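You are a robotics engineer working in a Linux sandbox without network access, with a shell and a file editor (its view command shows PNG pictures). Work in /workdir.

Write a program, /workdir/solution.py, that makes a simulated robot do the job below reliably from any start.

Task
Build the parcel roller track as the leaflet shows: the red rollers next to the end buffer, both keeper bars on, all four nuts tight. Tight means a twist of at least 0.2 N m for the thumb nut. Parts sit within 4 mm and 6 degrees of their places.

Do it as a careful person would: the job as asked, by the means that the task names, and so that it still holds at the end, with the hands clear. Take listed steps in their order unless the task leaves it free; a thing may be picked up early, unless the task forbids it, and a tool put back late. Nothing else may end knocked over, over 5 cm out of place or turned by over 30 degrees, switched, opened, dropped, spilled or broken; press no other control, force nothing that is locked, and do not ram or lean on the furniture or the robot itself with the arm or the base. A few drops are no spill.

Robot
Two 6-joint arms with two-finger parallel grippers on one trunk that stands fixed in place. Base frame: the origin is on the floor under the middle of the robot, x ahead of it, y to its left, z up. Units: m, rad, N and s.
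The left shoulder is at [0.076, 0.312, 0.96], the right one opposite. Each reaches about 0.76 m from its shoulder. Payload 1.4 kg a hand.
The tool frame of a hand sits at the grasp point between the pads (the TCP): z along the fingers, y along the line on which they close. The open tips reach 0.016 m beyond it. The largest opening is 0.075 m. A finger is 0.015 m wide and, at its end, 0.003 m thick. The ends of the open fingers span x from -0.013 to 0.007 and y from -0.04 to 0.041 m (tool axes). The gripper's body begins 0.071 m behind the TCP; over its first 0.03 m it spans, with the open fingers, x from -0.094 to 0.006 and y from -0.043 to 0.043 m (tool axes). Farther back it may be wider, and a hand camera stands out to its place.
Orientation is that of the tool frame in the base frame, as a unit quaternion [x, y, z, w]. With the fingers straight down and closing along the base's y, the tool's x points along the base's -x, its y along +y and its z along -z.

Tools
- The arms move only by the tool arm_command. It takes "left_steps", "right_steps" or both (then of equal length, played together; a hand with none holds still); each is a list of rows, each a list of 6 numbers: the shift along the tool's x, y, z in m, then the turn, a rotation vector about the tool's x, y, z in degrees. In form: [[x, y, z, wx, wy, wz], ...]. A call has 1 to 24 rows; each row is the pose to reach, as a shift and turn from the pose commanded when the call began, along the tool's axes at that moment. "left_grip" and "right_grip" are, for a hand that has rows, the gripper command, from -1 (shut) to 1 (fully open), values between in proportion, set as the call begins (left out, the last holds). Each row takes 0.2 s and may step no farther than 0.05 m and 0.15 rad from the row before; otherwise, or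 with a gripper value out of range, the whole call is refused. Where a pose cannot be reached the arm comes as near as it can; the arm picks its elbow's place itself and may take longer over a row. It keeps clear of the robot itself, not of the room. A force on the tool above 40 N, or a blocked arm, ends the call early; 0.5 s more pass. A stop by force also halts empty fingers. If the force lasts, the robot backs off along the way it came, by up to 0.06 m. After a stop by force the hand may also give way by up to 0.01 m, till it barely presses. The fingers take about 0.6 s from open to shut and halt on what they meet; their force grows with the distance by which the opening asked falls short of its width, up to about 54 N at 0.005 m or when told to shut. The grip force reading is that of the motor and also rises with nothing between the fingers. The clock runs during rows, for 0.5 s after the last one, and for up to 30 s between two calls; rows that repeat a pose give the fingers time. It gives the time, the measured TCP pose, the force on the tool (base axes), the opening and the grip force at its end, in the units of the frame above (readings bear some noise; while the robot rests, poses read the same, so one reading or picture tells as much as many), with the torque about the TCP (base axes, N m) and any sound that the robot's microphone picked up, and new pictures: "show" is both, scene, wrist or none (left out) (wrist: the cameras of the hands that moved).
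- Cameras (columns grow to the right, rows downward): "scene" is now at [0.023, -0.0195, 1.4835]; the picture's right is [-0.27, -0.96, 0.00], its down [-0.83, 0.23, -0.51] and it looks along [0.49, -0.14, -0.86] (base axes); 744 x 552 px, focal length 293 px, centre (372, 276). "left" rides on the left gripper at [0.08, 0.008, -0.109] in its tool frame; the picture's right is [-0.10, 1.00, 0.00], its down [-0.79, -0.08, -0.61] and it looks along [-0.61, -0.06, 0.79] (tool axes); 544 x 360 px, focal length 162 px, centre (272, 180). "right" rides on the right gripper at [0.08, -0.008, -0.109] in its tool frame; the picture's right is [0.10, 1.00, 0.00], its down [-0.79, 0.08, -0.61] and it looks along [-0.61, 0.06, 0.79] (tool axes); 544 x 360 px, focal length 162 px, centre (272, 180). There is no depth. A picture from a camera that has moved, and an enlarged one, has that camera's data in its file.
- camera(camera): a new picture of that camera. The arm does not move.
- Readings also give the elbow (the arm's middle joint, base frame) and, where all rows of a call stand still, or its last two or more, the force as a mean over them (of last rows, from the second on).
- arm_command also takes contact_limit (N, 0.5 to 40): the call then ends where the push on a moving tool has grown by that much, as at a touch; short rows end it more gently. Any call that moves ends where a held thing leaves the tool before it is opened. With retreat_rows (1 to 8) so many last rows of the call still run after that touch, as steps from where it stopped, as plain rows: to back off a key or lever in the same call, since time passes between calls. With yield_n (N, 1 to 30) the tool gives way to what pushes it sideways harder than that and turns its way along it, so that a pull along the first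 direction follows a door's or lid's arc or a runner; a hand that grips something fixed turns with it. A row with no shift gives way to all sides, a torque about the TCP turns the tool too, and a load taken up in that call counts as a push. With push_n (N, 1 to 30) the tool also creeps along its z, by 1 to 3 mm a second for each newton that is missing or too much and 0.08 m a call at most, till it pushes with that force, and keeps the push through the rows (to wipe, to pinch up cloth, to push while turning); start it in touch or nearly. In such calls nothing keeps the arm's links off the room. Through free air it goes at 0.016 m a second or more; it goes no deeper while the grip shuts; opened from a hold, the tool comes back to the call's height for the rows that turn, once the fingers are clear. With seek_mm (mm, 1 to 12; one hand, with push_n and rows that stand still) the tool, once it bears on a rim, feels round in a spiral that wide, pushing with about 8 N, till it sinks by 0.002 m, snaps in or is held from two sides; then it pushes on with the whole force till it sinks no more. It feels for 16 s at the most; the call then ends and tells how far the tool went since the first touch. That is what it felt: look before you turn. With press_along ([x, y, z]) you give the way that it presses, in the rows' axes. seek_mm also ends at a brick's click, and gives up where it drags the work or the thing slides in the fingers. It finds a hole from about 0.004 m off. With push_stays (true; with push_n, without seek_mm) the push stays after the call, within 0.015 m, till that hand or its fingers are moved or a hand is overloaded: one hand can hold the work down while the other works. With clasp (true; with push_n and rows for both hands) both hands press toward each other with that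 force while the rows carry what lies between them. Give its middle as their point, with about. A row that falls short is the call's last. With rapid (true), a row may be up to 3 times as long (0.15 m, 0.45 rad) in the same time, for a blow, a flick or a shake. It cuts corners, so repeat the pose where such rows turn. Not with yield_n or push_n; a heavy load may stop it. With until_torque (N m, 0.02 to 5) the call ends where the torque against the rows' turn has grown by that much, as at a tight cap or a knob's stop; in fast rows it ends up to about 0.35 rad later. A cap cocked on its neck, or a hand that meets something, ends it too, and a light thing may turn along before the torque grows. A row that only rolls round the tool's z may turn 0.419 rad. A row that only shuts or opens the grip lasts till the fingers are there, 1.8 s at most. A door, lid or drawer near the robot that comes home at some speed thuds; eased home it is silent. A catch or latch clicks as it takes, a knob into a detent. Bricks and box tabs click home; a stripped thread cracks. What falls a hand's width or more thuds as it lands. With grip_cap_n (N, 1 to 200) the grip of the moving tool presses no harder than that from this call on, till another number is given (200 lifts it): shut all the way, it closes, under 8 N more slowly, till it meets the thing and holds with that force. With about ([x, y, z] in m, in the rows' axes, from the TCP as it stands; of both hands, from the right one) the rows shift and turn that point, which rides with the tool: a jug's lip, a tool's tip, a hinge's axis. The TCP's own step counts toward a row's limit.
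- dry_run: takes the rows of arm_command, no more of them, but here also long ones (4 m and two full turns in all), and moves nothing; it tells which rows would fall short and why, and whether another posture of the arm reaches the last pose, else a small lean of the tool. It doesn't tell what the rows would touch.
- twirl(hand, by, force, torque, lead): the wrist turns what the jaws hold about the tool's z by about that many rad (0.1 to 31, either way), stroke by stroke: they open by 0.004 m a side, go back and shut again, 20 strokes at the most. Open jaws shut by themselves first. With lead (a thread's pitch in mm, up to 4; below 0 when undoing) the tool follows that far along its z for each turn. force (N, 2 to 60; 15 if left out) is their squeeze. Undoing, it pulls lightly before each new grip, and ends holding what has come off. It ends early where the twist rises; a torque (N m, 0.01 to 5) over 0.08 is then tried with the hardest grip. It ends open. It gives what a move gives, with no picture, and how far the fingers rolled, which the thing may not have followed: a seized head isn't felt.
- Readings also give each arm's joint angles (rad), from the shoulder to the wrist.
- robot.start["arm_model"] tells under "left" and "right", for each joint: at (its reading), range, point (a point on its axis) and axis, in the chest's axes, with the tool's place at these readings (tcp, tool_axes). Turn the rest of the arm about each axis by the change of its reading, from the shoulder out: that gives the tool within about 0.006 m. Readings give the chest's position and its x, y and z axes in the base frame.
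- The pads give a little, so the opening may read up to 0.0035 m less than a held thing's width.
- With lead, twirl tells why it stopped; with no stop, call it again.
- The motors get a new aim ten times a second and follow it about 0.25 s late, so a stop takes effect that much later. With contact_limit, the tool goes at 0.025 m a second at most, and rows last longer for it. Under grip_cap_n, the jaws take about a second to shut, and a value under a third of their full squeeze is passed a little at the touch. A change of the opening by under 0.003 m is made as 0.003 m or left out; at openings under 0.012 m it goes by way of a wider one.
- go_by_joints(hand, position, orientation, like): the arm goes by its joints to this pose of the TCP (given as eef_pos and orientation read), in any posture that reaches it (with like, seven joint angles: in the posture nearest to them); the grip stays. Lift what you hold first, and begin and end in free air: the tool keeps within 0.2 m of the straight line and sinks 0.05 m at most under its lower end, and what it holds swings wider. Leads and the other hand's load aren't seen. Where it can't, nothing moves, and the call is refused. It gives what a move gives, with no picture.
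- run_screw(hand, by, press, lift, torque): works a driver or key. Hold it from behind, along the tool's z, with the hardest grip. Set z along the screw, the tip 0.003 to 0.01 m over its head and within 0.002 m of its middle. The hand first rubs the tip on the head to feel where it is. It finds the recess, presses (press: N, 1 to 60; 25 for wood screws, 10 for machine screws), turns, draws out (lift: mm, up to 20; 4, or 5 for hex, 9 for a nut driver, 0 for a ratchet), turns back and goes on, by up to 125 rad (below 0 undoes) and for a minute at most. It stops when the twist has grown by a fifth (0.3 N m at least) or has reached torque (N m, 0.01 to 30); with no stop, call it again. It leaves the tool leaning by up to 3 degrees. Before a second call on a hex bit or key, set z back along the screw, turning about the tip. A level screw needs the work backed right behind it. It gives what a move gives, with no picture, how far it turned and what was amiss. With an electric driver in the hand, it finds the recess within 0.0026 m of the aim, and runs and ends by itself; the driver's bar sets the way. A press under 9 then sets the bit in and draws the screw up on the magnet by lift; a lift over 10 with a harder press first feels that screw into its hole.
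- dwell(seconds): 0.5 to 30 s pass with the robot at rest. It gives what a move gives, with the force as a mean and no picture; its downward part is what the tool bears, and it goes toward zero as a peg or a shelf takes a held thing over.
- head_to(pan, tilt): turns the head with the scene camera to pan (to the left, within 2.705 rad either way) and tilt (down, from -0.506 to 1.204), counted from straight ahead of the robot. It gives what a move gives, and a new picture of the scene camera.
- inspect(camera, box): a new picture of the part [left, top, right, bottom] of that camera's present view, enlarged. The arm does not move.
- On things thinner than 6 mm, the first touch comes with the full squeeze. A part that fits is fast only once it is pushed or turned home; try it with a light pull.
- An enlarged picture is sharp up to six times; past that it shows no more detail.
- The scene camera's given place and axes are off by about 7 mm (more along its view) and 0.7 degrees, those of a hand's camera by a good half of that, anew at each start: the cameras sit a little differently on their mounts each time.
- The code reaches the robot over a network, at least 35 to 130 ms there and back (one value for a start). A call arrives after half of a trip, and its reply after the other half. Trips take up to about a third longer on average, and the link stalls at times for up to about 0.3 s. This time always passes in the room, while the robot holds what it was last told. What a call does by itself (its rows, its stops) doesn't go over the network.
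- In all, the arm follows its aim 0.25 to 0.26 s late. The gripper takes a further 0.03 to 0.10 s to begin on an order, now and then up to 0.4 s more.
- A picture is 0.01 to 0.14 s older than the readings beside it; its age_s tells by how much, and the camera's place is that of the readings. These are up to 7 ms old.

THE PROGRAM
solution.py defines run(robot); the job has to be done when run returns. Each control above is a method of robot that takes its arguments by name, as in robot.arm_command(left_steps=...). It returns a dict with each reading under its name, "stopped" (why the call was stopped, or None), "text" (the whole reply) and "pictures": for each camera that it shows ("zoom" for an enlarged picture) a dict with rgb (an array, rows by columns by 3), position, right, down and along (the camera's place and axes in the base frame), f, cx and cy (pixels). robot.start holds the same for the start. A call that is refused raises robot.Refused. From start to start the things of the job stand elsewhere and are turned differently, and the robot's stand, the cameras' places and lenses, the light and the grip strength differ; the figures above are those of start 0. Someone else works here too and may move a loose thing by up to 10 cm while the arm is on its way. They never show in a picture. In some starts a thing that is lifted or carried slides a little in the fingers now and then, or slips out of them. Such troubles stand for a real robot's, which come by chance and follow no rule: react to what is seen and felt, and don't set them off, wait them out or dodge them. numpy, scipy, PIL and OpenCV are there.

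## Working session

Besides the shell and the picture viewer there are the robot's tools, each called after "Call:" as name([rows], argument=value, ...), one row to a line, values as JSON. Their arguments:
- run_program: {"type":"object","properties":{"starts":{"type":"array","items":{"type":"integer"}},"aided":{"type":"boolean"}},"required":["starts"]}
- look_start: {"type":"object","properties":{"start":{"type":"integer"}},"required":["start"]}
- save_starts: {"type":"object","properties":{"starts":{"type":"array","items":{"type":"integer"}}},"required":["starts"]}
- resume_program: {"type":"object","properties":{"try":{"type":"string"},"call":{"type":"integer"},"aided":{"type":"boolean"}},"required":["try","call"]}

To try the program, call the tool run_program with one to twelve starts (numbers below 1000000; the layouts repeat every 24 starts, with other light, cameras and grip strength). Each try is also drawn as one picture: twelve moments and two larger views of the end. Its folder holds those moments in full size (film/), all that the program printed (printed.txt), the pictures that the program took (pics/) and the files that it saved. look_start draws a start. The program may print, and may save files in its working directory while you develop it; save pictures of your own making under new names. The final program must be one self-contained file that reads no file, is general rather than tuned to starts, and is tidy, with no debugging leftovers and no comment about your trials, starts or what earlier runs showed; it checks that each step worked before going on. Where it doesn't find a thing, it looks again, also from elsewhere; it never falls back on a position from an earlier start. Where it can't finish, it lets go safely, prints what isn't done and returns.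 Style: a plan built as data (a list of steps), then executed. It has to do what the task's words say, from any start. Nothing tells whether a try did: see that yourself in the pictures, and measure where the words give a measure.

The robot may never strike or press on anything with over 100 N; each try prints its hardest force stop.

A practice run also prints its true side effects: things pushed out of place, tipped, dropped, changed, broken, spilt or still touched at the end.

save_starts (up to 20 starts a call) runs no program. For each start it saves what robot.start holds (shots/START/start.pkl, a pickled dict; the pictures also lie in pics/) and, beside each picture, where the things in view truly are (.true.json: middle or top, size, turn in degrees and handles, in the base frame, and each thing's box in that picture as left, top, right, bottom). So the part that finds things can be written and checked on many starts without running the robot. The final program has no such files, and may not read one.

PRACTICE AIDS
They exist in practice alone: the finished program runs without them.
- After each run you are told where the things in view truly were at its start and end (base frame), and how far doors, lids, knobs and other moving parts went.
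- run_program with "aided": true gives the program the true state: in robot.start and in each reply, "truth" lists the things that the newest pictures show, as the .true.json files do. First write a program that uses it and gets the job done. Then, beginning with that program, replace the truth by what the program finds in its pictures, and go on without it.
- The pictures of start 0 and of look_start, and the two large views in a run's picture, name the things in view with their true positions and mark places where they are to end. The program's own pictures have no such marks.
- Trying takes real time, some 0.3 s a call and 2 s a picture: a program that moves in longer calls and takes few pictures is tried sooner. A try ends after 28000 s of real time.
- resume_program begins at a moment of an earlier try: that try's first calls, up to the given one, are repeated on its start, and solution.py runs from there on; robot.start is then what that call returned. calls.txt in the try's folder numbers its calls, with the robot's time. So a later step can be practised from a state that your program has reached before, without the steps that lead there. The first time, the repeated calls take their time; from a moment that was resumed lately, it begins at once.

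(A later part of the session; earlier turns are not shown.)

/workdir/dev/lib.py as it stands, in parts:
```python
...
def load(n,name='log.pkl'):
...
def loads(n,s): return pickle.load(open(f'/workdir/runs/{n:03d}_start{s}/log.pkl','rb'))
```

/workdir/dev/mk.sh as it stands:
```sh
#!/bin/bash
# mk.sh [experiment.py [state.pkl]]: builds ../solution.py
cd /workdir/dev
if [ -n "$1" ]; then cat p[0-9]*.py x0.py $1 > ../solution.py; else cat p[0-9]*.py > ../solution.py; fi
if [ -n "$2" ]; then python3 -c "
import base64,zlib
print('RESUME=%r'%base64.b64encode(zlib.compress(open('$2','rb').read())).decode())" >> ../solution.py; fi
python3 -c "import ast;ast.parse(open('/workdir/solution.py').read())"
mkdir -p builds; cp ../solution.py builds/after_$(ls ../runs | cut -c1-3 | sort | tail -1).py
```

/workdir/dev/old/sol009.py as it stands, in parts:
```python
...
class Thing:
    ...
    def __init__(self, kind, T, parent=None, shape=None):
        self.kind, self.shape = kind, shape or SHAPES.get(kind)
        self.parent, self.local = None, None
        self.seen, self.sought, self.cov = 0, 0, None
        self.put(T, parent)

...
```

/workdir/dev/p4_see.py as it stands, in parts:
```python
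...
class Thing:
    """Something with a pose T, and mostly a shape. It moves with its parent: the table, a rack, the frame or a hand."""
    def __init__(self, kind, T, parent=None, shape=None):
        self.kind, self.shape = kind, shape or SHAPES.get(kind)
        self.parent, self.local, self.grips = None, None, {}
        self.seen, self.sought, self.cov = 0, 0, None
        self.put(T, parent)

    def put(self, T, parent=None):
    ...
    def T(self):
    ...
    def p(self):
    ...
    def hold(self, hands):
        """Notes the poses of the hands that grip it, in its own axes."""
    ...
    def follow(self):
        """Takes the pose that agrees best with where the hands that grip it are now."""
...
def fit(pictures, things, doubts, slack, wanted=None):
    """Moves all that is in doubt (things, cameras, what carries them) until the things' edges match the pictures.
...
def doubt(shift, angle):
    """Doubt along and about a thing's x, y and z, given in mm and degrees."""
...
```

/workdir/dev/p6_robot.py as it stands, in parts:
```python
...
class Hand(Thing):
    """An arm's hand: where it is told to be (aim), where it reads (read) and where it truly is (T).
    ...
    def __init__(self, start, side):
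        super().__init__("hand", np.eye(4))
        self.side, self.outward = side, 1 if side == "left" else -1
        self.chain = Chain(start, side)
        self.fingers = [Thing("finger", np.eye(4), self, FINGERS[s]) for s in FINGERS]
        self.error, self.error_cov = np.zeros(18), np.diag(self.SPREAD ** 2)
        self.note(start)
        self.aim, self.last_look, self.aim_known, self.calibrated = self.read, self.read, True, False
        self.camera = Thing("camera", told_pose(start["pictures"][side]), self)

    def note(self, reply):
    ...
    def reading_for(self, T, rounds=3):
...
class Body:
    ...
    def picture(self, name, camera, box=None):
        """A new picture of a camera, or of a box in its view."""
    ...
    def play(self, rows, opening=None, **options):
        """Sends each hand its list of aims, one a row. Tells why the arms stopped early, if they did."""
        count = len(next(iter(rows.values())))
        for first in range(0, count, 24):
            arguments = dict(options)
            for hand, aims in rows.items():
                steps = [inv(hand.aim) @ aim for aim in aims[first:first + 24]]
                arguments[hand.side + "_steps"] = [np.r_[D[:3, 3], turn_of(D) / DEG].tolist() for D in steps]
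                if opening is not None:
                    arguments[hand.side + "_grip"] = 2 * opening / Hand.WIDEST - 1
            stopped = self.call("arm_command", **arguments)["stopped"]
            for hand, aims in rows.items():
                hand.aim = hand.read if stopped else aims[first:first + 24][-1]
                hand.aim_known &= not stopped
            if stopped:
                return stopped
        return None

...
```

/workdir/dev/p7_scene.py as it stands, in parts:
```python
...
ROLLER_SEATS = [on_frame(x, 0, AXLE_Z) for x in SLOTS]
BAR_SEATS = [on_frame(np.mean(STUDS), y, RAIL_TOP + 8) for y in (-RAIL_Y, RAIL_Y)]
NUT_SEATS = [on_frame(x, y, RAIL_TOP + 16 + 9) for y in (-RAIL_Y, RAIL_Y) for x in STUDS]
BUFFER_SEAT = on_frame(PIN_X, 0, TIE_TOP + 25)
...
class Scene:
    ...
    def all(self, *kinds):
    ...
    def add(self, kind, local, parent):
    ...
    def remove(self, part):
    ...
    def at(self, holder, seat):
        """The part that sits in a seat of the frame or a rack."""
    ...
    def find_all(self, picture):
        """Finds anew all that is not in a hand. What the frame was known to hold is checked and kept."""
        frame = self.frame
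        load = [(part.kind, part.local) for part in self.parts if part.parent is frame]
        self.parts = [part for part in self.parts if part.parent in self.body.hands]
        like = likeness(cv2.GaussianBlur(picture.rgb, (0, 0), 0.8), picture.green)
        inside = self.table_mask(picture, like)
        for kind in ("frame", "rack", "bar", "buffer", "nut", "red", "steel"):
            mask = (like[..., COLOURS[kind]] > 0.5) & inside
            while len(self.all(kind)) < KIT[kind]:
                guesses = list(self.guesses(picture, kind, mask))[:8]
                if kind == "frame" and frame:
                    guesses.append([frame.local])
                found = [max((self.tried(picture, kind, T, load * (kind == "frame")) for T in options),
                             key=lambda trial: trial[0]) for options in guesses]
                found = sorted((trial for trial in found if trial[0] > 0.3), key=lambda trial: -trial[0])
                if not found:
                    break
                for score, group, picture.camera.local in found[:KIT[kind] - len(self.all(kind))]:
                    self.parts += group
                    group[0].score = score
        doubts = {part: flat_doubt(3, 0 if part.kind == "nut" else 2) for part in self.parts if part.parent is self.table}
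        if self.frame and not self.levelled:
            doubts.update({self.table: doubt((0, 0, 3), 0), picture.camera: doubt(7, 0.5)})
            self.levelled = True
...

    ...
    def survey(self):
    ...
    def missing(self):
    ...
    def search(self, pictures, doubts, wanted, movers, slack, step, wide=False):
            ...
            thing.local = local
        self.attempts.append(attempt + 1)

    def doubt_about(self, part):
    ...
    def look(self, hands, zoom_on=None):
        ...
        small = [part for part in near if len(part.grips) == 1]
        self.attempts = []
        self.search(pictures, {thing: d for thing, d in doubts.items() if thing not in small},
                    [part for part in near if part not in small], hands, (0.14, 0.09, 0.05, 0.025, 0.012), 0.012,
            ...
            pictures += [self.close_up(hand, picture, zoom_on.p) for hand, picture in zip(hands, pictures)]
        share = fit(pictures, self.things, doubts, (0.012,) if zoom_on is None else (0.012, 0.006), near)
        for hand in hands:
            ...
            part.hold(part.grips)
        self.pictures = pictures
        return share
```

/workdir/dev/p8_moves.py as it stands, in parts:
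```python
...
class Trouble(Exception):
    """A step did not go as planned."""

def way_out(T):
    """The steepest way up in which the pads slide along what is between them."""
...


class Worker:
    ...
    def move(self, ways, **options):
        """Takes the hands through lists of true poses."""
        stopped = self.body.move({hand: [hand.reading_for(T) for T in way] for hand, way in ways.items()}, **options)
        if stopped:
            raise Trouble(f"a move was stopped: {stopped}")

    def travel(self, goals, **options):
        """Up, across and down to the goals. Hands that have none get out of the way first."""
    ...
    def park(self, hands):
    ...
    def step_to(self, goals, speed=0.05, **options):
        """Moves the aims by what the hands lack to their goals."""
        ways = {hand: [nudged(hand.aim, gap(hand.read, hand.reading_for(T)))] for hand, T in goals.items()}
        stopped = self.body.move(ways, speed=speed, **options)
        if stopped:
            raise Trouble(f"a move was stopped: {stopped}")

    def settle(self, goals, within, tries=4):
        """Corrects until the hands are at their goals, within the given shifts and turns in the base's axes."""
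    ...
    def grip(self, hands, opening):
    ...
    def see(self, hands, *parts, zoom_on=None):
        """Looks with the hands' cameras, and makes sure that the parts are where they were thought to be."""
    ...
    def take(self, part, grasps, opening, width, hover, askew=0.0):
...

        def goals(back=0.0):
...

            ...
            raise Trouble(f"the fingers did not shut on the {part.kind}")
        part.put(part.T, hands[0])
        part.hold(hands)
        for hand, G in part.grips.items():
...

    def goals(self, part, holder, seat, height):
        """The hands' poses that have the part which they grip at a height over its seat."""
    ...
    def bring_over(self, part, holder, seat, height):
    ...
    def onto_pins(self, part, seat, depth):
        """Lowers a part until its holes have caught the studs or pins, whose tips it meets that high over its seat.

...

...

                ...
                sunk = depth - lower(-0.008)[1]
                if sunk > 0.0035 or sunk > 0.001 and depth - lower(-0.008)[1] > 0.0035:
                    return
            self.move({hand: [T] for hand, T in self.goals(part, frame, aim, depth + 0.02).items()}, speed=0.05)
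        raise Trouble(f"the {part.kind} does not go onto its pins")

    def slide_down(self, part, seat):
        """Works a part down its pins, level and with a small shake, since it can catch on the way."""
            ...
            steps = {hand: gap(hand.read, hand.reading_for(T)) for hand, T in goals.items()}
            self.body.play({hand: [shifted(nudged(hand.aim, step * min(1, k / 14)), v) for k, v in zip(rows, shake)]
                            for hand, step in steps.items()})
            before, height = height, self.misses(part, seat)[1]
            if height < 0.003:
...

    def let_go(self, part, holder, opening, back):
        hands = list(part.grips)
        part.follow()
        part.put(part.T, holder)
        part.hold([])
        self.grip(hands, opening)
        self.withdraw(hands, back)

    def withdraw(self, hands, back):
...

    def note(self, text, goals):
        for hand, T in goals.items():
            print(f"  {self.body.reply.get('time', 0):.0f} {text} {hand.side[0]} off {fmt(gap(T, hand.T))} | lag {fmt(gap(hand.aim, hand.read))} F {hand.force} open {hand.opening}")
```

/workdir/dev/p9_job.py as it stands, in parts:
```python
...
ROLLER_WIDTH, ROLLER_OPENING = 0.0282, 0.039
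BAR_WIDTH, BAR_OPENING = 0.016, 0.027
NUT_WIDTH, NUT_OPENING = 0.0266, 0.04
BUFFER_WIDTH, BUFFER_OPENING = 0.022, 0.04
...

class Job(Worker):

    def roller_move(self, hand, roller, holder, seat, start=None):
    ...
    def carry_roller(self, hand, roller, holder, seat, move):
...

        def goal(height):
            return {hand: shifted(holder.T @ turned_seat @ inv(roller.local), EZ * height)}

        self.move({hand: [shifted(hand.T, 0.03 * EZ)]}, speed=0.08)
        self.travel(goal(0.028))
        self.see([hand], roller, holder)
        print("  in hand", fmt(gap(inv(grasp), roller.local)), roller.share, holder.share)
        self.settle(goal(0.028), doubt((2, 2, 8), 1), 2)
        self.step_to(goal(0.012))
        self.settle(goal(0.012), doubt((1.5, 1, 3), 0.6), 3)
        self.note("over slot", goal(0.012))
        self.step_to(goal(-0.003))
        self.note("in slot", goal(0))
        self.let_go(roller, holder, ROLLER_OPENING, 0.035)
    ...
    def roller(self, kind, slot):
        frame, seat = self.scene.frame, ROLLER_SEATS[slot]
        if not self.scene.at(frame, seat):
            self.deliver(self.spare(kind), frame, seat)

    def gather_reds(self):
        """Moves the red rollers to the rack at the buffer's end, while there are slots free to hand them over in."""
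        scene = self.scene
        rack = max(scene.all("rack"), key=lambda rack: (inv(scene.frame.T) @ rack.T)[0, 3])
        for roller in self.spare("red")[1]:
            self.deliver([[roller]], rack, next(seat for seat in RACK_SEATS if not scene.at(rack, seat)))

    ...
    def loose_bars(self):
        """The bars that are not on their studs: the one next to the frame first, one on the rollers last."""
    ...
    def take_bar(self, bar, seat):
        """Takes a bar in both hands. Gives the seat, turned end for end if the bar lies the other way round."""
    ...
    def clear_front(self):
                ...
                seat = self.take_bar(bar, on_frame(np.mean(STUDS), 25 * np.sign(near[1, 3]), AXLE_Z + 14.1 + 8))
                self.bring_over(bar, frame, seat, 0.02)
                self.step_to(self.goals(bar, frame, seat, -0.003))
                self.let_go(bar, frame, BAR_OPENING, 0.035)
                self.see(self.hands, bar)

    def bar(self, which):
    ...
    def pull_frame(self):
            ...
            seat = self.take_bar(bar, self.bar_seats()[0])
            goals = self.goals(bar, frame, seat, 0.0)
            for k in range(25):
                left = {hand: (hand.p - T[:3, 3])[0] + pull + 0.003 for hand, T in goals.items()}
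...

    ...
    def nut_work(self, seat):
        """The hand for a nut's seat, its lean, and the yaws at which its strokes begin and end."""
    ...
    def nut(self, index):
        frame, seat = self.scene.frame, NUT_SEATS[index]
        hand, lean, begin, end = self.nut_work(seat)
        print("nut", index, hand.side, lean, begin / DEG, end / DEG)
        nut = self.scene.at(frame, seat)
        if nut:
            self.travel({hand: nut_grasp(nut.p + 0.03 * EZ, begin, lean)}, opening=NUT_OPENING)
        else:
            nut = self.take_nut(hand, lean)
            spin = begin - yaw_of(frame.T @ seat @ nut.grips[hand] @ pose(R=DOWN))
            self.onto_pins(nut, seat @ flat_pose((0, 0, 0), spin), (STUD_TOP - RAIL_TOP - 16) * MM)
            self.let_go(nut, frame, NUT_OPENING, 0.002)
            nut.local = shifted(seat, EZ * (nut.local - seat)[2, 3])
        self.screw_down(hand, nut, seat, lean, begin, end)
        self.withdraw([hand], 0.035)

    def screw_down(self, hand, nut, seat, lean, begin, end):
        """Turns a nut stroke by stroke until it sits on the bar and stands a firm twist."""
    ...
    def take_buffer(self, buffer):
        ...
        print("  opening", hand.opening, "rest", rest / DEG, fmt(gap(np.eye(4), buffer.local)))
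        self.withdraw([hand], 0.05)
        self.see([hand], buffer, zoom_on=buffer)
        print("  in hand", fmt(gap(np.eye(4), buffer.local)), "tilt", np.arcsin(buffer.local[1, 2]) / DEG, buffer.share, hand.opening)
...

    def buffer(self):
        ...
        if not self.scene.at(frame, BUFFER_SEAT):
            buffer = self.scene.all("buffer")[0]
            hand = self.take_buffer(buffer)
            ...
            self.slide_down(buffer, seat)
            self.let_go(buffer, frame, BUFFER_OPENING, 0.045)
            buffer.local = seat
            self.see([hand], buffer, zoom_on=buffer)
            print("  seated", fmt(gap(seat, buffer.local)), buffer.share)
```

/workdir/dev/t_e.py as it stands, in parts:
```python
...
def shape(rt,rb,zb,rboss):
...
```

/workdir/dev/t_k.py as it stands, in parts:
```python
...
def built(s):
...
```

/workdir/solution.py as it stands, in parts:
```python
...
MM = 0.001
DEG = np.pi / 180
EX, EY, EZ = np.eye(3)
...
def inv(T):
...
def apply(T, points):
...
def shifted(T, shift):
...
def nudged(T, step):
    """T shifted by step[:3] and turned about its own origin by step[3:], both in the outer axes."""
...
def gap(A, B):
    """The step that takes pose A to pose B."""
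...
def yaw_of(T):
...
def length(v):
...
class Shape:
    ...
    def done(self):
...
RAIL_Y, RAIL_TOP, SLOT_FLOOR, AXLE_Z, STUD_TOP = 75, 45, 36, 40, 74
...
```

Call:
resume_program(try="021_start0", call=886)

```text
start 0: the program ran to its end; ended at 1393 s after 31 calls; force stops 0; side effects: none; picture: runs/022_start0/film.png
truly, at the start (base frame, m): steel roller middle [0.572, 0.327, 0.765], turned -100.0 degrees; steel roller middle [0.564, 0.283, 0.765], turned -100.0 degrees; steel roller middle [0.549, 0.194, 0.765], turned -100.0 degrees; steel roller middle [0.611, -0.401, 0.765], turned -77.0 degrees; steel roller middle [0.632, -0.489, 0.765], turned -77.0 degrees; steel roller middle [0.642, -0.533, 0.765], turned -77.0 degrees; brake roller middle [0.556, 0.239, 0.765], turned -100.0 degrees; brake roller middle [0.622, -0.445, 0.765], turned -77.0 degrees; keeper bar middle [0.353, -0.084, 0.748], turned -93.0 degrees; keeper bar middle [0.412, -0.099, 0.748], turned -94.0 degrees; end buffer middle [0.677, -0.297, 0.765], turned -171.0 degrees; thumb nut middle [0.389, 0.169, 0.749], turned -17.0 degrees; thumb nut middle [0.402, 0.253, 0.749], turned -78.0 degrees; thumb nut middle [0.447, -0.409, 0.749], turned -70.0 degrees; thumb nut middle [0.382, -0.408, 0.749], turned -25.0 degrees; pen tray middle [0.02, 0.686, 0.854], turned -44.0 degrees
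truly, at the end (base frame, m): steel roller middle [0.489, -0.032, 0.78], turned -90.0 degrees; steel roller middle [0.488, 0.013, 0.78], turned -90.0 degrees; steel roller middle [0.488, 0.058, 0.78], turned -90.0 degrees; steel roller middle [0.489, -0.166, 0.78], turned -89.0 degrees; steel roller middle [0.489, -0.077, 0.78], turned -90.0 degrees; steel roller middle [0.488, -0.121, 0.78], turned -89.0 degrees; brake roller middle [0.489, -0.212, 0.78], turned -89.0 degrees; brake roller middle [0.489, -0.256, 0.78], turned -90.0 degrees; keeper bar middle [0.563, -0.098, 0.793], turned -90.0 degrees; keeper bar middle [0.412, -0.099, 0.793], turned -90.0 degrees; end buffer middle [0.488, -0.314, 0.795], turned 90.0 degrees; thumb nut middle [0.389, 0.169, 0.749], turned -17.0 degrees; thumb nut middle [0.529, 0.166, 0.749], turned -92.0 degrees; thumb nut middle [0.563, -0.286, 0.81], turned 3.0 degrees; thumb nut middle [0.413, -0.286, 0.81], turned 24.0 degrees; pen tray middle [0.02, 0.686, 0.854], turned -44.0 degrees
['nut'] [('frame', array([ 0.4959, -0.1148,  0.7393])), ('buffer', array([ 0.6867, -0.298 ,  0.7643]))]
buffer grasp right (28, 0, 0, 1, 0) 0.05590622478908596
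  1355 at grasp r off  -0.7   1.5   1.3   0.3  -0.0  -0.1 | lag  -0.7   1.4  -0.9   0.2   0.3   0.2 F [ 4.2 -0.4 -1.3] open 0.0556
  opening 0.0208 rest 0.0   1.7   0.9  19.7 126.7 -127.1   1.2
  in hand   1.6   0.3  18.0 -126.4 127.1   1.8 tilt 1.3367612211719775 0.847457627118644 0.0208
   1370 miss   0.3   0.3  36.1 [ 2.6 -0.5 -0.1]
   1372 miss   1.6  -0.4  35.8 [ 5.7  0.7 -0.3]
   1373 miss  -1.0  -0.1  33.1 [-4.3  0.5 -1.5]
   1375 miss   0.7  -0.4  35.5 [-4.   0.7 -1.7]
   1376 miss   0.7  -0.3  23.3 [-3.3  0.5  0.5]
   1376 miss   0.7  -0.3  23.3 [-3.3  0.5  0.5]
   1382 miss   0.7   1.4   4.1 [ 1.5  0.4 -0.2]
   1387 miss   0.5   0.5  -2.5 [1.1 0.2 0. ]
  seated  -0.1  -0.2  -0.2   0.1   0.1  -0.2 0.7456896551724138
MARK buffer call 917
```

View /workdir/runs/022_start0/film.png

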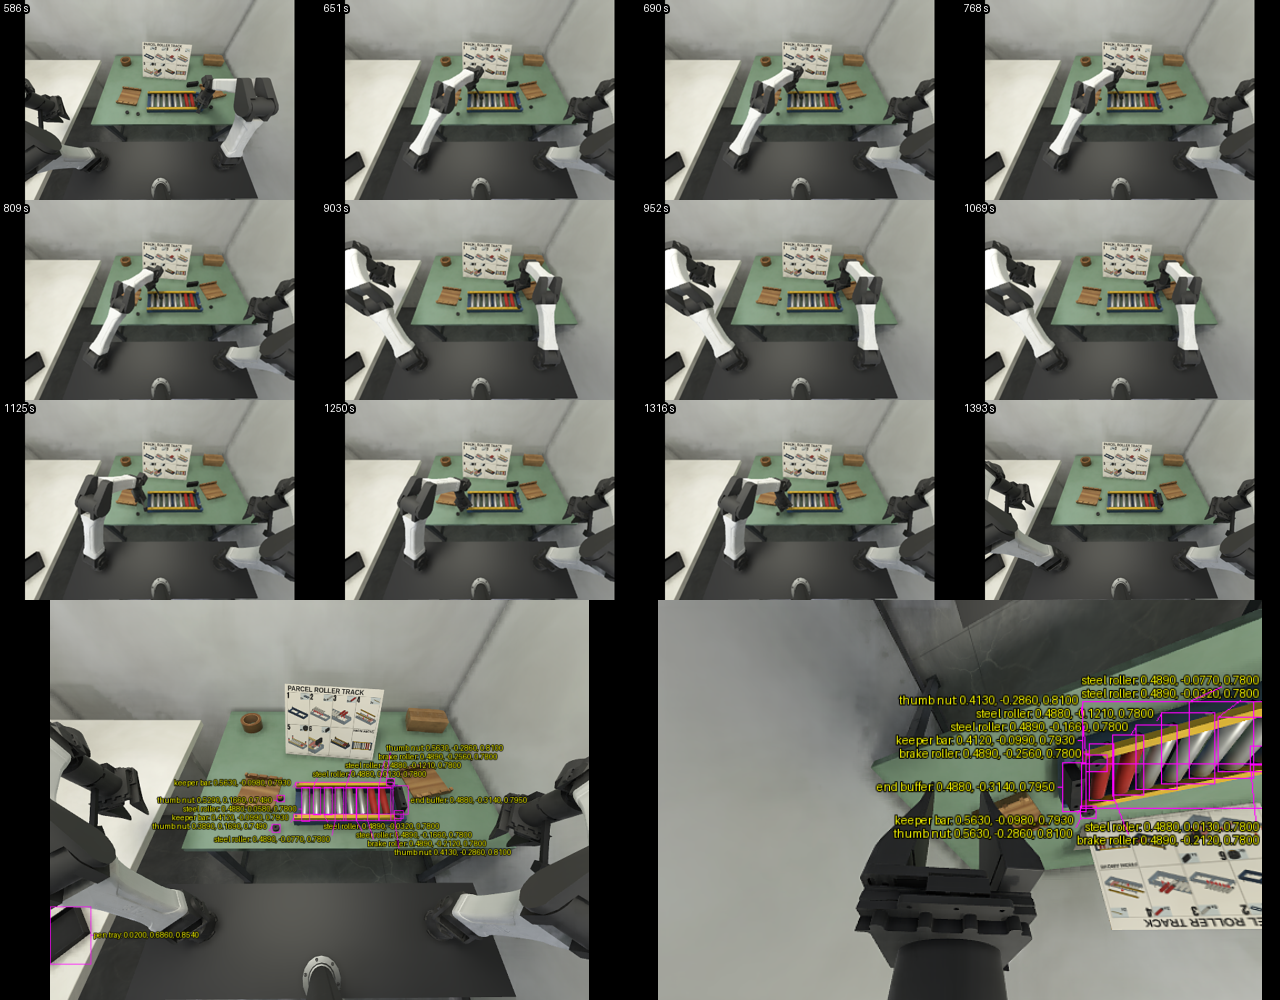

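```bash
cd /workdir/runs; ls 022_start0 022_start0/pics 021_start0; tail -5 021_start0/calls.txt; echo; sed -n '880,890p' 022_start0/calls.txt | cut -c1-200; tail -30 021_start0/printed.txt | cut -c1-400
```

```text
021_start0:
calls.txt
film
film.png
log.pkl
pics
printed.txt
solution.py
state_621.pkl
state_742.pkl
state_885.pkl
state_886.pkl

022_start0:
calls.txt
film
film.png
log.pkl
pics
printed.txt
solution.py
state_917.pkl

022_start0/pics:
957_zoom.json
957_zoom.png
959_right.json
959_right.png
964_right.json
964_right.png
965_zoom.json
965_zoom.png
970_right.json
970_right.png
972_right.json
972_right.png
973_zoom.json
973_zoom.png
977_right.json
977_right.png
978_zoom.json
978_zoom.png
986_right.json
986_right.png
987_zoom.json
987_zoom.png
882 1313.4 s arm_command
883 1314.2 s arm_command
884 1315.1 s arm_command
885 1316.3 s arm_command
886 1319.5 s arm_command

880 1333.7 s arm_command
881 1334.5 s arm_command
882 1335.2 s arm_command
883 1336.0 s arm_command
884 1337.2 s arm_command
885 1338.3 s arm_command
886 1340.1 s arm_command
887 1340.3 s inspect
888 1352.6 s arm_command
889 1352.6 s camera
890 1353.7 s arm_command
  1170 stroke 2 h 5.6 off   0.7  -0.2   0.4  -0.2  -0.0  -0.2
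      yaw -122 Tz 0.06 lag  -1.1  -2.3   1.5  -0.4   0.3   0.3 [-5.4  1.2  1.6] None
  1183 stroke 3 h 5.1 off   3.2  -1.2   2.5  -0.3  -0.3  -0.2
      yaw -122 Tz 0.07 lag  -1.4  -3.1   0.1  -0.8   0.3   0.7 [ 0.9 -0.3  1. ] None
  0 stroke 4 h 4.2 off  -3.1   1.8  -1.7   0.4   0.3  -0.2
      yaw -122 Tz 0.07 lag  -1.8  -3.5   2.1  -0.9   0.5   0.7 [-3.2  2.4  1.4] None
  1212 stroke 5 h 3.7 off   1.6  -1.6   1.7  -0.3  -0.1   0.2
      yaw -122 Tz 0.08 lag  -1.7  -3.7   0.2  -0.8   0.2   0.4 [ 2.6 -1.9  2.4] None
  1225 stroke 6 h 3.2 off   1.1  -0.8   0.7  -0.2  -0.2   0.0
      yaw -122 Tz 0.04 lag  -2.1  -2.8   0.5  -0.5   0.3   0.3 [-4.9  1.8  0.7] None
  1239 stroke 7 h 2.7 off  -1.9   1.0  -0.8   0.2   0.5  -0.0
      yaw -122 Tz 0.06 lag  -1.4  -3.2   0.0  -0.7   0.2   0.5 [ 1.9 -1.7  1.8] None
  0 stroke 8 h 2.1 off   0.7   1.0  -1.1   0.0  -0.3   0.0
      yaw -122 Tz 0.06 lag  -2.1  -3.2  -0.6  -0.7   0.4   0.5 [ 3.5 -3.4  1.5] None
  1265 stroke 9 h 1.6 off  -0.7   0.4  -0.1   0.4   0.0  -0.1
      yaw -122 Tz 0.06 lag  -1.9  -3.0   0.7  -0.6   0.2   0.4 [ 3.  -2.2  1.4] None
  1277 stroke 10 h 1.1 off  -0.5  -0.4  -1.6  -0.0  -0.0   0.1
      yaw -122 Tz 0.07 lag  -2.2  -3.5  -0.1  -0.8   0.3   0.5 [ 3.4 -1.2  0.1] None
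  1291 stroke 11 h 0.6 off  -1.8   2.9  -0.4   0.4   0.4   0.1
      yaw -121 Tz 0.1 lag  -1.9  -3.0   1.8  -0.8   0.2   1.1 [ 1.9 -2.2  2.5] None
  0 stroke 12 h 0.3 off   1.5  -0.3  -0.2  -0.2  -0.3   0.1
     snug yaw 44 Tz -0.06 lag   0.0   0.0   0.0   0.0   0.0   0.0 [ 1.  -0.2 -0.5] stopped in row 3 (left hand): the torque grew by the amount asked; the commanded pose is now the measured one
  0 stroke 13 h 0.6 off   4.1  -1.0   3.3  -0.5  -0.4   0.6
      twist 0.24  -0.1  -1.0  -0.3  -0.2   0.1   2.4
      twist 0.43  -0.4  -1.3  -0.6  -0.1   0.2   3.2
      twist 0.42  -0.3  -1.1  -0.3  -0.3   0.1   3.6
      twist 0.64  -1.1  -1.7  -0.8  -0.2   0.1   4.1
     TIGHT yaw 41 Tz 0.64 lag  -1.1  -1.7  -0.8  -0.2   0.1   4.1 [-3.6 -0.1  0.3] None
MARK nut0 call 885
MARK nuts call 886
```

```bash
cd /workdir/dev; cat replay.py; df -h /workdir | tail -1; du -sh ../runs; du -sh ../runs/021_start0/*; cat e5.py e8.py t_survey.py; ls ../runs/021_start0/pics | head -8; cat ../runs/021_start0/pics/$(ls ../runs/021_start0/pics | head -1)
```

```text
"""replay.py RUN START [look numbers]: runs ../solution.py (or SRC) on a logged try; overlays of the looks go to /tmp/m.png"""
import sys,pickle,os,traceback
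import lib
from mont import montage
run,start=int(sys.argv[1]),int(sys.argv[2]); want=[int(a) for a in sys.argv[3:]]
L=lib.loads(run,start)
class End(BaseException): pass
class Fake:
    class Refused(Exception): pass
    start=L['start']; i=0
    def __getattr__(s,name):
        def f(**k):
            if os.environ.get('NEW') and s.i<len(L['log']):
                if name=='arm_command' and L['log'][s.i]['name'] in('camera','inspect'): return L['log'][s.i-1]['reply']
                while name in('camera','inspect') and s.i<len(L['log'])-1 and L['log'][s.i]['name']=='arm_command': s.i+=1
            if s.i>=len(L['log']) or L['log'][s.i]['name']!=name: raise End(f'call {s.i}: {name}')
            s.i+=1; return L['log'][s.i-1]['reply']
        return f
G={}; exec(compile(open(os.environ.get('SRC') or (f'/workdir/runs/{run:03d}_start{start}/solution.py' if not os.environ.get('NEW') else '/workdir/solution.py')).read(),'solution','exec'),G)
G['Logged'].save=lambda s:None; G['mark']=lambda *a:None
exec(open('/workdir/dev/lib.py').read().split('import pickle')[1].replace('from mont import montage',''),G)
ims=[];labels=[];n=[0]; fake=Fake()
def hook(cls,name):
    old=getattr(cls,name)
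    def new(s,*a,**k):
        before={h:h.T for h in s.body.hands}
        r=old(s,*a,**k); n[0]+=1
        pics=s.pictures if name=='look' else [a[0]]
        if os.environ.get('V'): print('   look',n[0],'call',fake.i,name,[G['fmt'](G['gap'](before[h],h.T)) for h in (a[0] if name=='look' else [])],r,getattr(s,'attempts',0))
        if n[0] in want:
            for p in pics:
                mag=float(os.environ.get('MAG',1.4))*544/p.size[0]
                ims.append(G['overlay'](p,s.things,mag=mag,wanted=[t for t in s.things if t.kind!='hand'])); labels.append(n[0])
        if want and n[0]>=max(want): raise End('done')
        return r
    setattr(cls,name,new)
hook(G['Scene'],'look'); hook(G['Scene'],'find_all')
os.chdir('/tmp')
try: G['run'](fake)
except End as e: print('end',e)
except Exception: traceback.print_exc(limit=-2)
if ims: montage(ims,min(2,len(ims)),'/tmp/m.png',labels)
/dev/vda        252G  2.2G   80G   3% /
732M	../runs
20K	../runs/021_start0/calls.txt
2.3M	../runs/021_start0/film
1.2M	../runs/021_start0/film.png
43M	../runs/021_start0/log.pkl
21M	../runs/021_start0/pics
12K	../runs/021_start0/printed.txt
96K	../runs/021_start0/solution.py
20K	../runs/021_start0/state_621.pkl
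20K	../runs/021_start0/state_742.pkl
20K	../runs/021_start0/state_885.pkl
20K	../runs/021_start0/state_886.pkl
def run(robot):
    robot=Logged(robot)
    try:
        j=make(robot)
        j.park(j.hands); j.scene.survey(); print('missing',j.scene.missing(),j.scene.frame.p)
        j.roller('steel',5)
        j.gather_reds()
        for k in (3,4,2,1,0): j.roller('steel',k)
        for k in (6,7): j.roller('red',k)
        j.park(j.hands); mark(j,"rollers")
        for h in j.hands: print(h.side,h.error[:6]/DEG,fmt(h.error[6:12]),fmt(h.error[12:]),h.camera.local[:3,3])
    finally:
        robot.save()
def run(robot):
    robot=Logged(robot)
    try:
        j=make(robot); s=j.scene
        j.clear_front(); mark(j,'cleared')
        j.bar('near'); mark(j,'near')
        j.pull_frame(); mark(j,'pulled')
        j.bar('far')
        j.park(j.hands); mark(j,'bars')
    finally:
        robot.save()
from lib import *
import time,sys
ims=[]
for s in map(int,sys.argv[1:]):
    L=loads(7,s); b=Body(type('R',(),{'start':L['start']}))
    for h in b.hands: h.note(L['log'][1]['reply'])
    shot=L['log'][2]['reply']['pictures']['zoom']; sc=Scene(b)
    pic=Picture(shot,Thing('camera',told_pose(shot)),table_colour(shot['rgb']))
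    t=time.time(); sc.find_all(pic); t=time.time()-t
    truth=L['log'][1]['reply']['truth']; truth=truth['things'] if isinstance(truth,dict) else truth
    names={'steel':'steel roller','red':'brake roller','bar':'keeper bar','buffer':'end buffer','nut':'thumb nut'}
    err=[min(length(np.array(x['centre'][:2])-p.p[:2]) for x in truth if x['name']==names[p.kind]) for p in sc.parts if p.kind in names and any(x['name']==names[p.kind] for x in truth)]
    print(s,'%.1fs'%t,{k:len(sc.all(k)) for k in KIT if len(sc.all(k))!=KIT[k]},'z %.4f'%sc.table.p[2],'frame',sc.frame.p[:2],'%.1f'%(yaw_of(sc.frame.T)/DEG),'err %.1f..%.1f'%(min(err)*1e3,max(err)*1e3),' '.join('%s %.2f/%.2f'%(p.kind[:3],p.score,p.share) for p in sc.parts if hasattr(p,'score')))
    ims.append(overlay(pic,sc.things,mag=1))
montage(ims[:4],2,'/tmp/m.png')
545_zoom.json
545_zoom.png
547_left.json
547_left.png
548_zoom.json
548_zoom.png
550_left.json
550_left.png
{"position": [0.0295, -0.0001, 1.4875], "right": [-0.0013, -1.0, 0.0], "down": [-0.8294, 0.0011, -0.5586], "along": [0.5586, -0.0007, -0.8294], "f": 507.6, "cx": 295.9, "cy": 269.9, "age_s": 0.117}
```

```bash
cd /workdir/dev; mkdir -p old/v1; cp p*.py x0.py old/v1/; python3 - <<'E'
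import re
def sub(f,old,new,count=1):
    s=open(f).read(); assert old in s,(f,old); open(f,'w').write(s.replace(old,new) if count==0 else s.replace(old,new,count))
# drop prints and notes
for f in ('p8_moves.py','p9_job.py'):
    s=open(f).read()
    s=s.split("\n    def note(self, text, goals):")[0]
    s=''.join(l for l in s.splitlines(True) if not re.match(r'\s*(print\(|self\.note\(|self\.info = )',l))
    open(f,'w').write(s)
sub('p7_scene.py',"                    group[0].score = score\n","")
sub('p7_scene.py',"for score, group, picture.camera.local in found","for _, group, picture.camera.local in found")
sub('p7_scene.py',"        self.attempts.append(attempt + 1)\n","")
sub('p7_scene.py',"        self.attempts = []\n","")
sub('p7_scene.py',"        self.pictures = pictures\n        return share\n","")
sub('p7_scene.py',"        share = fit(pictures, self.things, doubts, (0.012,) if","        fit(pictures, self.things, doubts, (0.012,) if")
sub('p4_see.py',"self.parent, self.local, self.grips = None, None, {}\n","self.parent, self.local = None, None\n        self.grips, self.origin = {}, None      # while it is held: by which hands, and where it can be put back\n")
sub('p6_robot.py',"self.read, self.read, True, False\n","self.read, self.read, True, False\n        self.last_open = self.WIDEST\n")
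sub('p6_robot.py',"""                    arguments[hand.side + "_grip"] = 2 * opening / Hand.WIDEST - 1
""","""                    arguments[hand.side + "_grip"] = 2 * opening / Hand.WIDEST - 1
                    hand.last_open = opening or hand.last_open
""")
sub('p8_moves.py',"        part.put(part.T, hands[0])\n","        part.origin = part.parent, part.local\n        part.put(part.T, hands[0])\n")
sub('p8_moves.py',"""> 0.0035:
                    return
""","""> 0.0035:
                    part.origin = None
                    return
""")
sub('p8_moves.py',"""            self.body.play({hand: [shifted(nudged(hand.aim, step * min(1, k / 14)), v) for k, v in zip(rows, shake)]
                            for hand, step in steps.items()})
""","""            unstopped(self.body.play({hand: [shifted(nudged(hand.aim, step * min(1, k / 14)), v)
                                             for k, v in zip(rows, shake)] for hand, step in steps.items()}))
""")
sub('p8_moves.py',"""        stopped = self.body.move({hand: [hand.reading_for(T) for T in way] for hand, way in ways.items()}, **options)
        if stopped:
            raise Trouble(f"a move was stopped: {stopped}")
""","""        unstopped(self.body.move({hand: [hand.reading_for(T) for T in way] for hand, way in ways.items()}, **options))
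""")
sub('p8_moves.py',"""        stopped = self.body.move(ways, speed=speed, **options)
        if stopped:
            raise Trouble(f"a move was stopped: {stopped}")
""","""        unstopped(self.body.move(ways, speed=speed, **options))
""")
sub('p8_moves.py',"""def way_out(T):""","""def unstopped(reason):
    if reason:
        raise Trouble(f"a move was {reason}")


def way_out(T):""")
sub('p8_moves.py',"""    def let_go(self, part, holder, opening, back):
        hands = list(part.grips)
        part.follow()
        part.put(part.T, holder)
        part.hold([])
        self.grip(hands, opening)
        self.withdraw(hands, back)
""","""    def set_down(self, part, holder, place):
        \"\"\"Lays a part on the table, on the rollers or into a roller's slot.\"\"\"
        self.bring_over(part, holder, place, 0.028)
        self.settle(self.goals(part, holder, place, 0.028), doubt((2, 2, 8), 1), 2)
        self.step_to(self.goals(part, holder, place, 0.012))
        self.settle(self.goals(part, holder, place, 0.012), doubt((1.5, 1, 3), 0.6), 3)
        self.step_to(self.goals(part, holder, place, -0.003))
        self.let_go(part, holder, place)

    def let_go(self, part, holder, place=None, back=0.04):
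        \"\"\"Opens the fingers and draws them back. The part is then at the place, or else where they held it.\"\"\"
        hands = list(part.grips)
        part.follow()
        part.put(part.T if place is None else holder.T @ place, holder)
        part.hold([])
        self.grip(hands, hands[0].last_open)
        self.withdraw(hands, back)
""")
open('p8_moves.py','a').write('''
    def free_hands(self):
        """Puts back what the hands still hold, and opens and lifts them."""
        for part in [part for part in self.scene.parts if part.grips]:
            if all(hand.opening > 0.008 for hand in part.grips):
                try:
                    if part.origin:
                        self.set_down(part, *part.origin)
                    else:
                        self.let_go(part, self.scene.frame)
                except Trouble as trouble:
                    print(f"  while putting the {part.kind} back: {trouble}")
            if part.grips:
                self.scene.remove(part)
        for hand in self.hands:
            if hand.p[2] < self.scene.table.p[2] + self.CARRY - 0.01 or hand.opening < 0.008:
                self.grip([hand], hand.last_open)
                self.withdraw([hand], 0.04)
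''')
sub('p9_job.py',"""
        def goal(height):
            return {hand: shifted(holder.T @ turned_seat @ inv(roller.local), EZ * height)}

        self.move({hand: [shifted(hand.T, 0.03 * EZ)]}, speed=0.08)
        self.travel(goal(0.028))
        self.see([hand], roller, holder)
        self.settle(goal(0.028), doubt((2, 2, 8), 1), 2)
        self.step_to(goal(0.012))
        self.settle(goal(0.012), doubt((1.5, 1, 3), 0.6), 3)
        self.step_to(goal(-0.003))
        self.let_go(roller, holder, ROLLER_OPENING, 0.035)
""","""        self.set_down(roller, holder, turned_seat)
""")
sub('p9_job.py',"""                self.bring_over(bar, frame, seat, 0.02)
                self.step_to(self.goals(bar, frame, seat, -0.003))
                self.let_go(bar, frame, BAR_OPENING, 0.035)
""","""                self.set_down(bar, frame, seat)
""")
sub('p9_job.py',"""        if not self.scene.at(frame, seat):
            bar = self.loose_bars()[0]
            seat = self.take_bar(bar, seat)
            self.onto_pins(bar, seat, (STUD_TOP - RAIL_TOP) * MM)
            self.slide_down(bar, seat)
            self.let_go(bar, frame, BAR_OPENING, 0.035)
            bar.local = seat
            self.see(self.hands, bar)
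""","""        bar = self.scene.at(frame, seat)
        if bar and rise(bar, seat) < 2.5 * MM:
            return
        if bar:
            seat = self.take_bar(bar, seat)
            bar.origin = None
        else:
            bar = first(self.loose_bars(), "keeper bar")
            seat = self.take_bar(bar, seat)
            self.onto_pins(bar, seat, (STUD_TOP - RAIL_TOP) * MM)
        self.slide_down(bar, seat)
        self.let_go(bar, frame, seat)
        self.see(self.hands, bar)
        if rise(bar, seat) > 2.5 * MM:
            raise Trouble("a keeper bar is not down on its rail")
""")
sub('p9_job.py',"""            goals = self.goals(bar, frame, seat, 0.0)
            for k in range(25):""","""            goals, bar.origin = self.goals(bar, frame, seat, 0.0), None
            for _ in range(25):""")
sub('p9_job.py',"""            self.let_go(bar, frame, BAR_OPENING, 0.035)
            bar.local = seat
""","""            self.let_go(bar, frame, seat)
""")
sub('p9_job.py',"self.let_go(nut, frame, NUT_OPENING, 0.002)","self.let_go(nut, frame, back=0.002)")
sub('p9_job.py',"""            self.let_go(buffer, frame, BUFFER_OPENING, 0.045)
            buffer.local = seat
""","""            self.let_go(buffer, frame, seat, 0.045)
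""")
sub('p9_job.py',"""buffer = self.scene.all("buffer")[0]""","""buffer = first(self.scene.all("buffer"), "end buffer")""")
sub('p9_job.py',"""        hand, lean, begin, end = self.nut_work(seat)
        nut = self.scene.at(frame, seat)
""","""        nut = self.scene.at(frame, seat)
        if nut and index in self.tight:
            return
        self.tight.discard(index)
        hand, lean, begin, end = self.nut_work(seat)
""")
sub('p9_job.py',"""        self.screw_down(hand, nut, seat, lean, begin, end)
""","""        self.screw_down(hand, nut, seat, lean, begin, end)
        self.tight.add(index)
""")
sub('p9_job.py',"""class Job(Worker):
""","""def first(parts, name):
    if not parts:
        raise Trouble(f"no loose {name} is in sight")
    return parts[0]


def rise(part, seat):
    \"\"\"How far the part's highest corner is above where it is with the part in its seat.\"\"\"
    corners = np.array(list(product(*zip(part.shape.low, part.shape.high))))
    return apply(part.local, corners)[:, 2].max() - apply(seat, corners)[:, 2].max()


class Job(Worker):
    \"\"\"The steps. Each starts from what the scene shows, so it can be tried again, and does nothing if it is done.\"\"\"

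    def __init__(self, robot):
        super().__init__(robot)
        self.tight = set()

    def find_parts(self):
        self.park(self.hands)
        self.scene.survey()
        if not self.scene.frame:
            raise Trouble("the frame is not in sight")

    def check(self):
        self.find_parts()
        scene = self.scene
        kinds = ["steel"] * 6 + ["red"] * 2 + ["bar"] * 2 + ["nut"] * 4 + ["buffer"]
        parts = [scene.at(scene.frame, seat) for seat in ROLLER_SEATS + BAR_SEATS + NUT_SEATS + [BUFFER_SEAT]]
        wrong = [kind for kind, part in zip(kinds, parts) if not part or part.kind != kind]
        if wrong:
            raise Trouble(f"not seen in place: {', '.join(wrong)}")
""")
open('pa_run.py','w').write('''

# ---------------------------------------------------------------- the plan

PLAN = [
    ("find the parts", Job.find_parts),
    ("steel roller into slot 6", Job.roller, "steel", 5),
    ("red rollers to the buffer's end", Job.gather_reds),
    *[(f"steel roller into slot {slot + 1}", Job.roller, "steel", slot) for slot in (3, 4, 2, 1, 0)],
    *[(f"red roller into slot {slot + 1}", Job.roller, "red", slot) for slot in (6, 7)],
    ("clear the table before the frame", Job.clear_front),
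    ("near keeper bar", Job.bar, "near"),
    ("draw the frame within reach", Job.pull_frame),
    ("far keeper bar", Job.bar, "far"),
    *[(f"thumb nut {index + 1} on and tight", Job.nut, index) for index in range(4)],
    ("end buffer", Job.buffer),
    ("check the track", Job.check),
]
TRIES = 5


def carry_out(job, name, step, *arguments):
    """Tries a step, after trouble again with free hands and a new survey. Tells whether it is done."""
    for attempt in range(TRIES):
        try:
            if attempt:
                job.free_hands()
                job.find_parts()
            step(job, *arguments)
            return True
        except (Trouble, job.body.robot.Refused) as trouble:
            print(f"{name}: {trouble}")
    return False


def work(job):
    for number, entry in enumerate(PLAN):
        if not carry_out(job, *entry):
            job.free_hands()
            job.park(job.hands)
            print("Not done:", "; ".join(name for name, *_ in PLAN[number:]))
            return
    print("The track is built.")


def run(robot):
    work(Job(robot))
''')
E
sed -i 's/p\[0-9\]\*\.py/p[0-9a]*.py/g' mk.sh lib.py; sed -i 's/p\[0-9a\]\*\.py/p[0-9a]_*.py/g' mk.sh lib.py; ls p[0-9a]_*.py
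cat > x0.py <<'E'


# ---- development aids
import pickle as _pk, base64 as _b64, zlib as _z, time as _time, traceback as _tb
np.set_printoptions(precision=4,suppress=True,linewidth=170)
RESUME=None
U=np.r_[[1000]*3,[180/np.pi]*3]
def fmt(g): return ' '.join('%5.1f'%v for v in g*U[:len(g)])
def light(r):
    r=dict(r); r['pictures']={k:{a:b for a,b in v.items() if a!='rgb'} for k,v in r.get('pictures',{}).items()}; return r
class Logged:
    def __init__(s,robot):
        s._r=robot; s.start=robot.start; s.Refused=robot.Refused; s.log=[]; s.state=None; s.base=0; s.t=0
        if RESUME:
            s.state=_pk.loads(_z.decompress(_b64.b64decode(RESUME))); s.now=robot.start; s.start=s.state['start']; s.base=s.state['call']
    def __getattr__(s,name):
        def f(**k):
            r=getattr(s._r,name)(**k); s.log.append(dict(name=name,args=k,reply=light(r))); s.t=r.get('time',s.t)
            if r.get('stopped'): T_('STOP',r['stopped'][:150])
            if r.get('sound') or 'thud' in r.get('text',''): T_('SOUND',r.get('sound'))
            return r
        return f
    def save(s): _pk.dump(dict(start=s._r.start,log=s.log),open('log.pkl','wb'))
_ROBOT=[None]; _TRACE=[None]
def T_(*a):
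    r=_ROBOT[0]
    if _TRACE[0] is None: _TRACE[0]=open('trace.txt','w')
    print('%4d %6.1f'%(r.base+len(r.log),r.t),*a,file=_TRACE[0],flush=True)
def plain(o): return {k:v for k,v in vars(o).items() if isinstance(v,(np.ndarray,int,float,bool,str,set,np.number,np.bool_))}
def state_of(j):
    r=j.body.robot; s=j.scene; nodes=[s.table]+j.hands+s.parts
    return dict(start=light(r.start),call=r.base+len(r.log),reply=light(j.body.reply),greens=j.body.greens,hands=[(plain(h),h.camera.local,[f.local for f in h.fingers]) for h in j.hands],
        scene=plain(s),job=plain(j),table=s.table.local,eye=s.eye and s.eye.local,
        parts=[(p.kind,nodes.index(p.parent),p.local,{j.hands.index(h):G for h,G in p.grips.items()},p.origin and p.origin[0] in nodes and (nodes.index(p.origin[0]),p.origin[1]),plain(p)) for p in s.parts])
def mark(j,name):
    st=state_of(j); _pk.dump(st,open(f"state_{st['call']}.pkl",'wb')); T_('MARK',name)
def make(robot):
    _ROBOT[0]=robot; j=Job(robot); st=robot.state
    if st:
        s=j.scene; j.body.greens=st['greens']; j.body.reply=st['reply']; vars(s).update(st['scene']); vars(j).update(st['job']); s.table.local=st['table']; s.eye=None if st['eye'] is None else Thing('camera',st['eye'])
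        for h,(v,c,fs) in zip(j.hands,st['hands']):
            vars(h).update(v); h.camera.local=c
            for f,l in zip(h.fingers,fs): f.local=l
        s.parts=[Thing(p[0],np.eye(4)) for p in st['parts']]; nodes=[s.table]+j.hands+s.parts
        for t,(k,i,l,g,*more) in zip(s.parts,st['parts']):
            if more: vars(t).update(more[1]); t.origin=(nodes[more[0][0]],more[0][1]) if more[0] else None
            t.parent,t.local,t.grips=nodes[i],l,{j.hands[h]:G for h,G in g.items()}
    return j
def _wrap(cls,name,before=None,after=None):
    old=getattr(cls,name)
    def new(s,*a,**k):
        b=before(s,*a,**k) if before else None
        r=old(s,*a,**k)
        if after: after(s,r,b,*a,**k)
        return r
    setattr(cls,name,new)
def _where(p): return '%s(%s %.0f)'%(p.kind,' '.join('%.3f'%v for v in p.p),yaw_of(p.T)/DEG)
_wrap(Scene,'look',lambda s,hands,*a,**k:({h:h.T for h in hands},{p:p.local for p in s.parts}),
      lambda s,r,b,hands,*a,**k:T_('  look',' '.join(h.side[0]+'['+fmt(gap(b[0][h],h.T))+']' for h in hands),
            ' '.join('%s %d/%d%s'%(p.kind,p.seen,p.sought,'['+fmt(gap(b[1][p],p.local))+']' if length(gap(b[1][p],p.local)[:3])>0.0015 or p.grips else '') for p in s.parts
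                     if p in b[1] and (p.grips or p.kind in('frame','rack','bar') or min(length(p.p-h.p) for h in hands)<0.06) and p.local is not b[1][p])))
_wrap(Scene,'find_all',None,lambda s,r,b,*a,**k:T_('survey missing',s.missing(),' '.join(_where(p) for p in s.parts if p.parent is s.table),'| load',' '.join(p.kind[:3] for p in s.parts if p.parent is s.frame)))
_wrap(Worker,'take',lambda s,part,grasps,*a,**k:T_('take',_where(part),' '.join('%s tilt %.0f'%(h.side,np.arccos(-(part.T@G)[2,2])/DEG) for h,G in grasps.items())),
      lambda s,r,b,part,grasps,*a,**k:T_('  taken',' '.join('['+fmt(gap(G,part.grips[h]))+'] %.4f'%h.opening for h,G in grasps.items())))
_wrap(Worker,'misses',None,lambda s,r,b,part,seat:T_('  miss',' | '.join(fmt(h.p-T[:3,3])+' F '+str(h.force) for h,T in s.goals(part,s.scene.frame,seat,0.0).items())))
_wrap(Worker,'let_go',lambda s,part,holder,place=None,*a,**k:T_('  let go',part.kind,'' if place is None else ' '.join('['+fmt(gap(T,h.T))+'] F '+str(h.force) for h,T in s.goals(part,holder,place,0.0).items())))
_wrap(Job,'twist',None,lambda s,r,b,hand,nut,torque:T_('  twist',r,hand.torque[2],'asked %.2f'%torque,'h %.1f'%((nut.local[2,3]-NUT_SEATS[0][2,3])/MM)))
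_wrap(Job,'pull_needed',None,lambda s,r,b:T_('  pull needed %.3f'%r))
_carry_out=carry_out
def carry_out(job,name,step,*a):
    mark(job,name); return _carry_out(job,name,step,*a)
_init=Trouble.__init__
def _tr(s,*a): _init(s,*a); T_('TROUBLE',*a)
Trouble.__init__=_tr
_wrap(Worker,'free_hands',lambda s:mark(s,'free hands'))
FIRST=None
def run(robot):
    global PLAN
    robot=Logged(robot)
    try:
        j=make(robot)
        if FIRST: PLAN=PLAN[[e[0] for e in PLAN].index(FIRST):]
        work(j)
    finally:
        robot.save()
E
echo "" > e0.py; ./mk.sh e0.py; cat > dry.py <<'E'
import os,pickle
G={}; exec(open('/workdir/solution.py').read(),G)
class R:
    start=pickle.load(open('/workdir/runs/007_start0/log.pkl','rb'))['start']
    class Refused(Exception): pass
    def __getattr__(s,n): raise SystemExit('first call '+n)
os.chdir('/tmp'); G['run'](R())
E
python3 dry.py; python3 -m pyflakes ../solution.py 2>&1 | head; sed -n '/^class Job/,/def roller_move/p' p9_job.py | head -5; grep -n "rise\|first" p9_job.py
```

```text
p1_geom.py
p2_shape.py
p3_parts.py
p4_see.py
p5_arm.py
p6_robot.py
p7_scene.py
p8_moves.py
p9_job.py
pa_run.py
python3.13: No module named pyflakes
class Job(Worker):
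    """The steps. Each starts from what the scene shows, so it can be tried again, and does nothing if it is done."""

    def __init__(self, robot):
        super().__init__(robot)
37:def first(parts, name):
43:def rise(part, seat):
119:                for first, second in (self.hands, self.hands[::-1]):
120:                    there = self.roller_move(first, roller, scene.frame, stop)
123:                        options.append((there[0] + onward[0], first, roller, stop, there))
154:        """The bars that are not on their studs: the one next to the frame first, one on the rollers last."""
205:        if bar and rise(bar, seat) < 2.5 * MM:
211:            bar = first(self.loose_bars(), "keeper bar")
217:        if rise(bar, seat) > 2.5 * MM:
243:        ok = [min(hand.room(nut_grasp(place + EZ * rise, yaw, lean)) for rise in (0, 0.03)) > 0.014 for yaw in yaws]
293:        def arc(first, last, rise=0.0):
294:            yaws = np.linspace(first, last, int(abs(last - first) / 0.27) + 2)[1:]
295:            return [hand.reading_for(nut_grasp(nut.p + rise * EZ, yaw, lean)) for yaw in yaws]
376:            buffer = first(self.scene.all("buffer"), "end buffer")first call head_to
```

```bash
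cd /workdir/dev; sed -i 's/^def first(parts, name)/def one_of(parts, name)/; s/= first(self/= one_of(self/; s/^def rise(part, seat)/def standing_out(part, seat)/; s/rise(bar, seat)/standing_out(bar, seat)/' p9_job.py
python3 - <<'E'
s=open('p9_job.py').read()
old="        self.withdraw([hand], 0.05)\n"
assert old in s
s=s.replace(old,"        hand.last_open = BUFFER_OPENING\n"+old)
open('p9_job.py','w').write(s)
E
./mk.sh e0.py; python3 dry.py
```

```text
first call head_to
```

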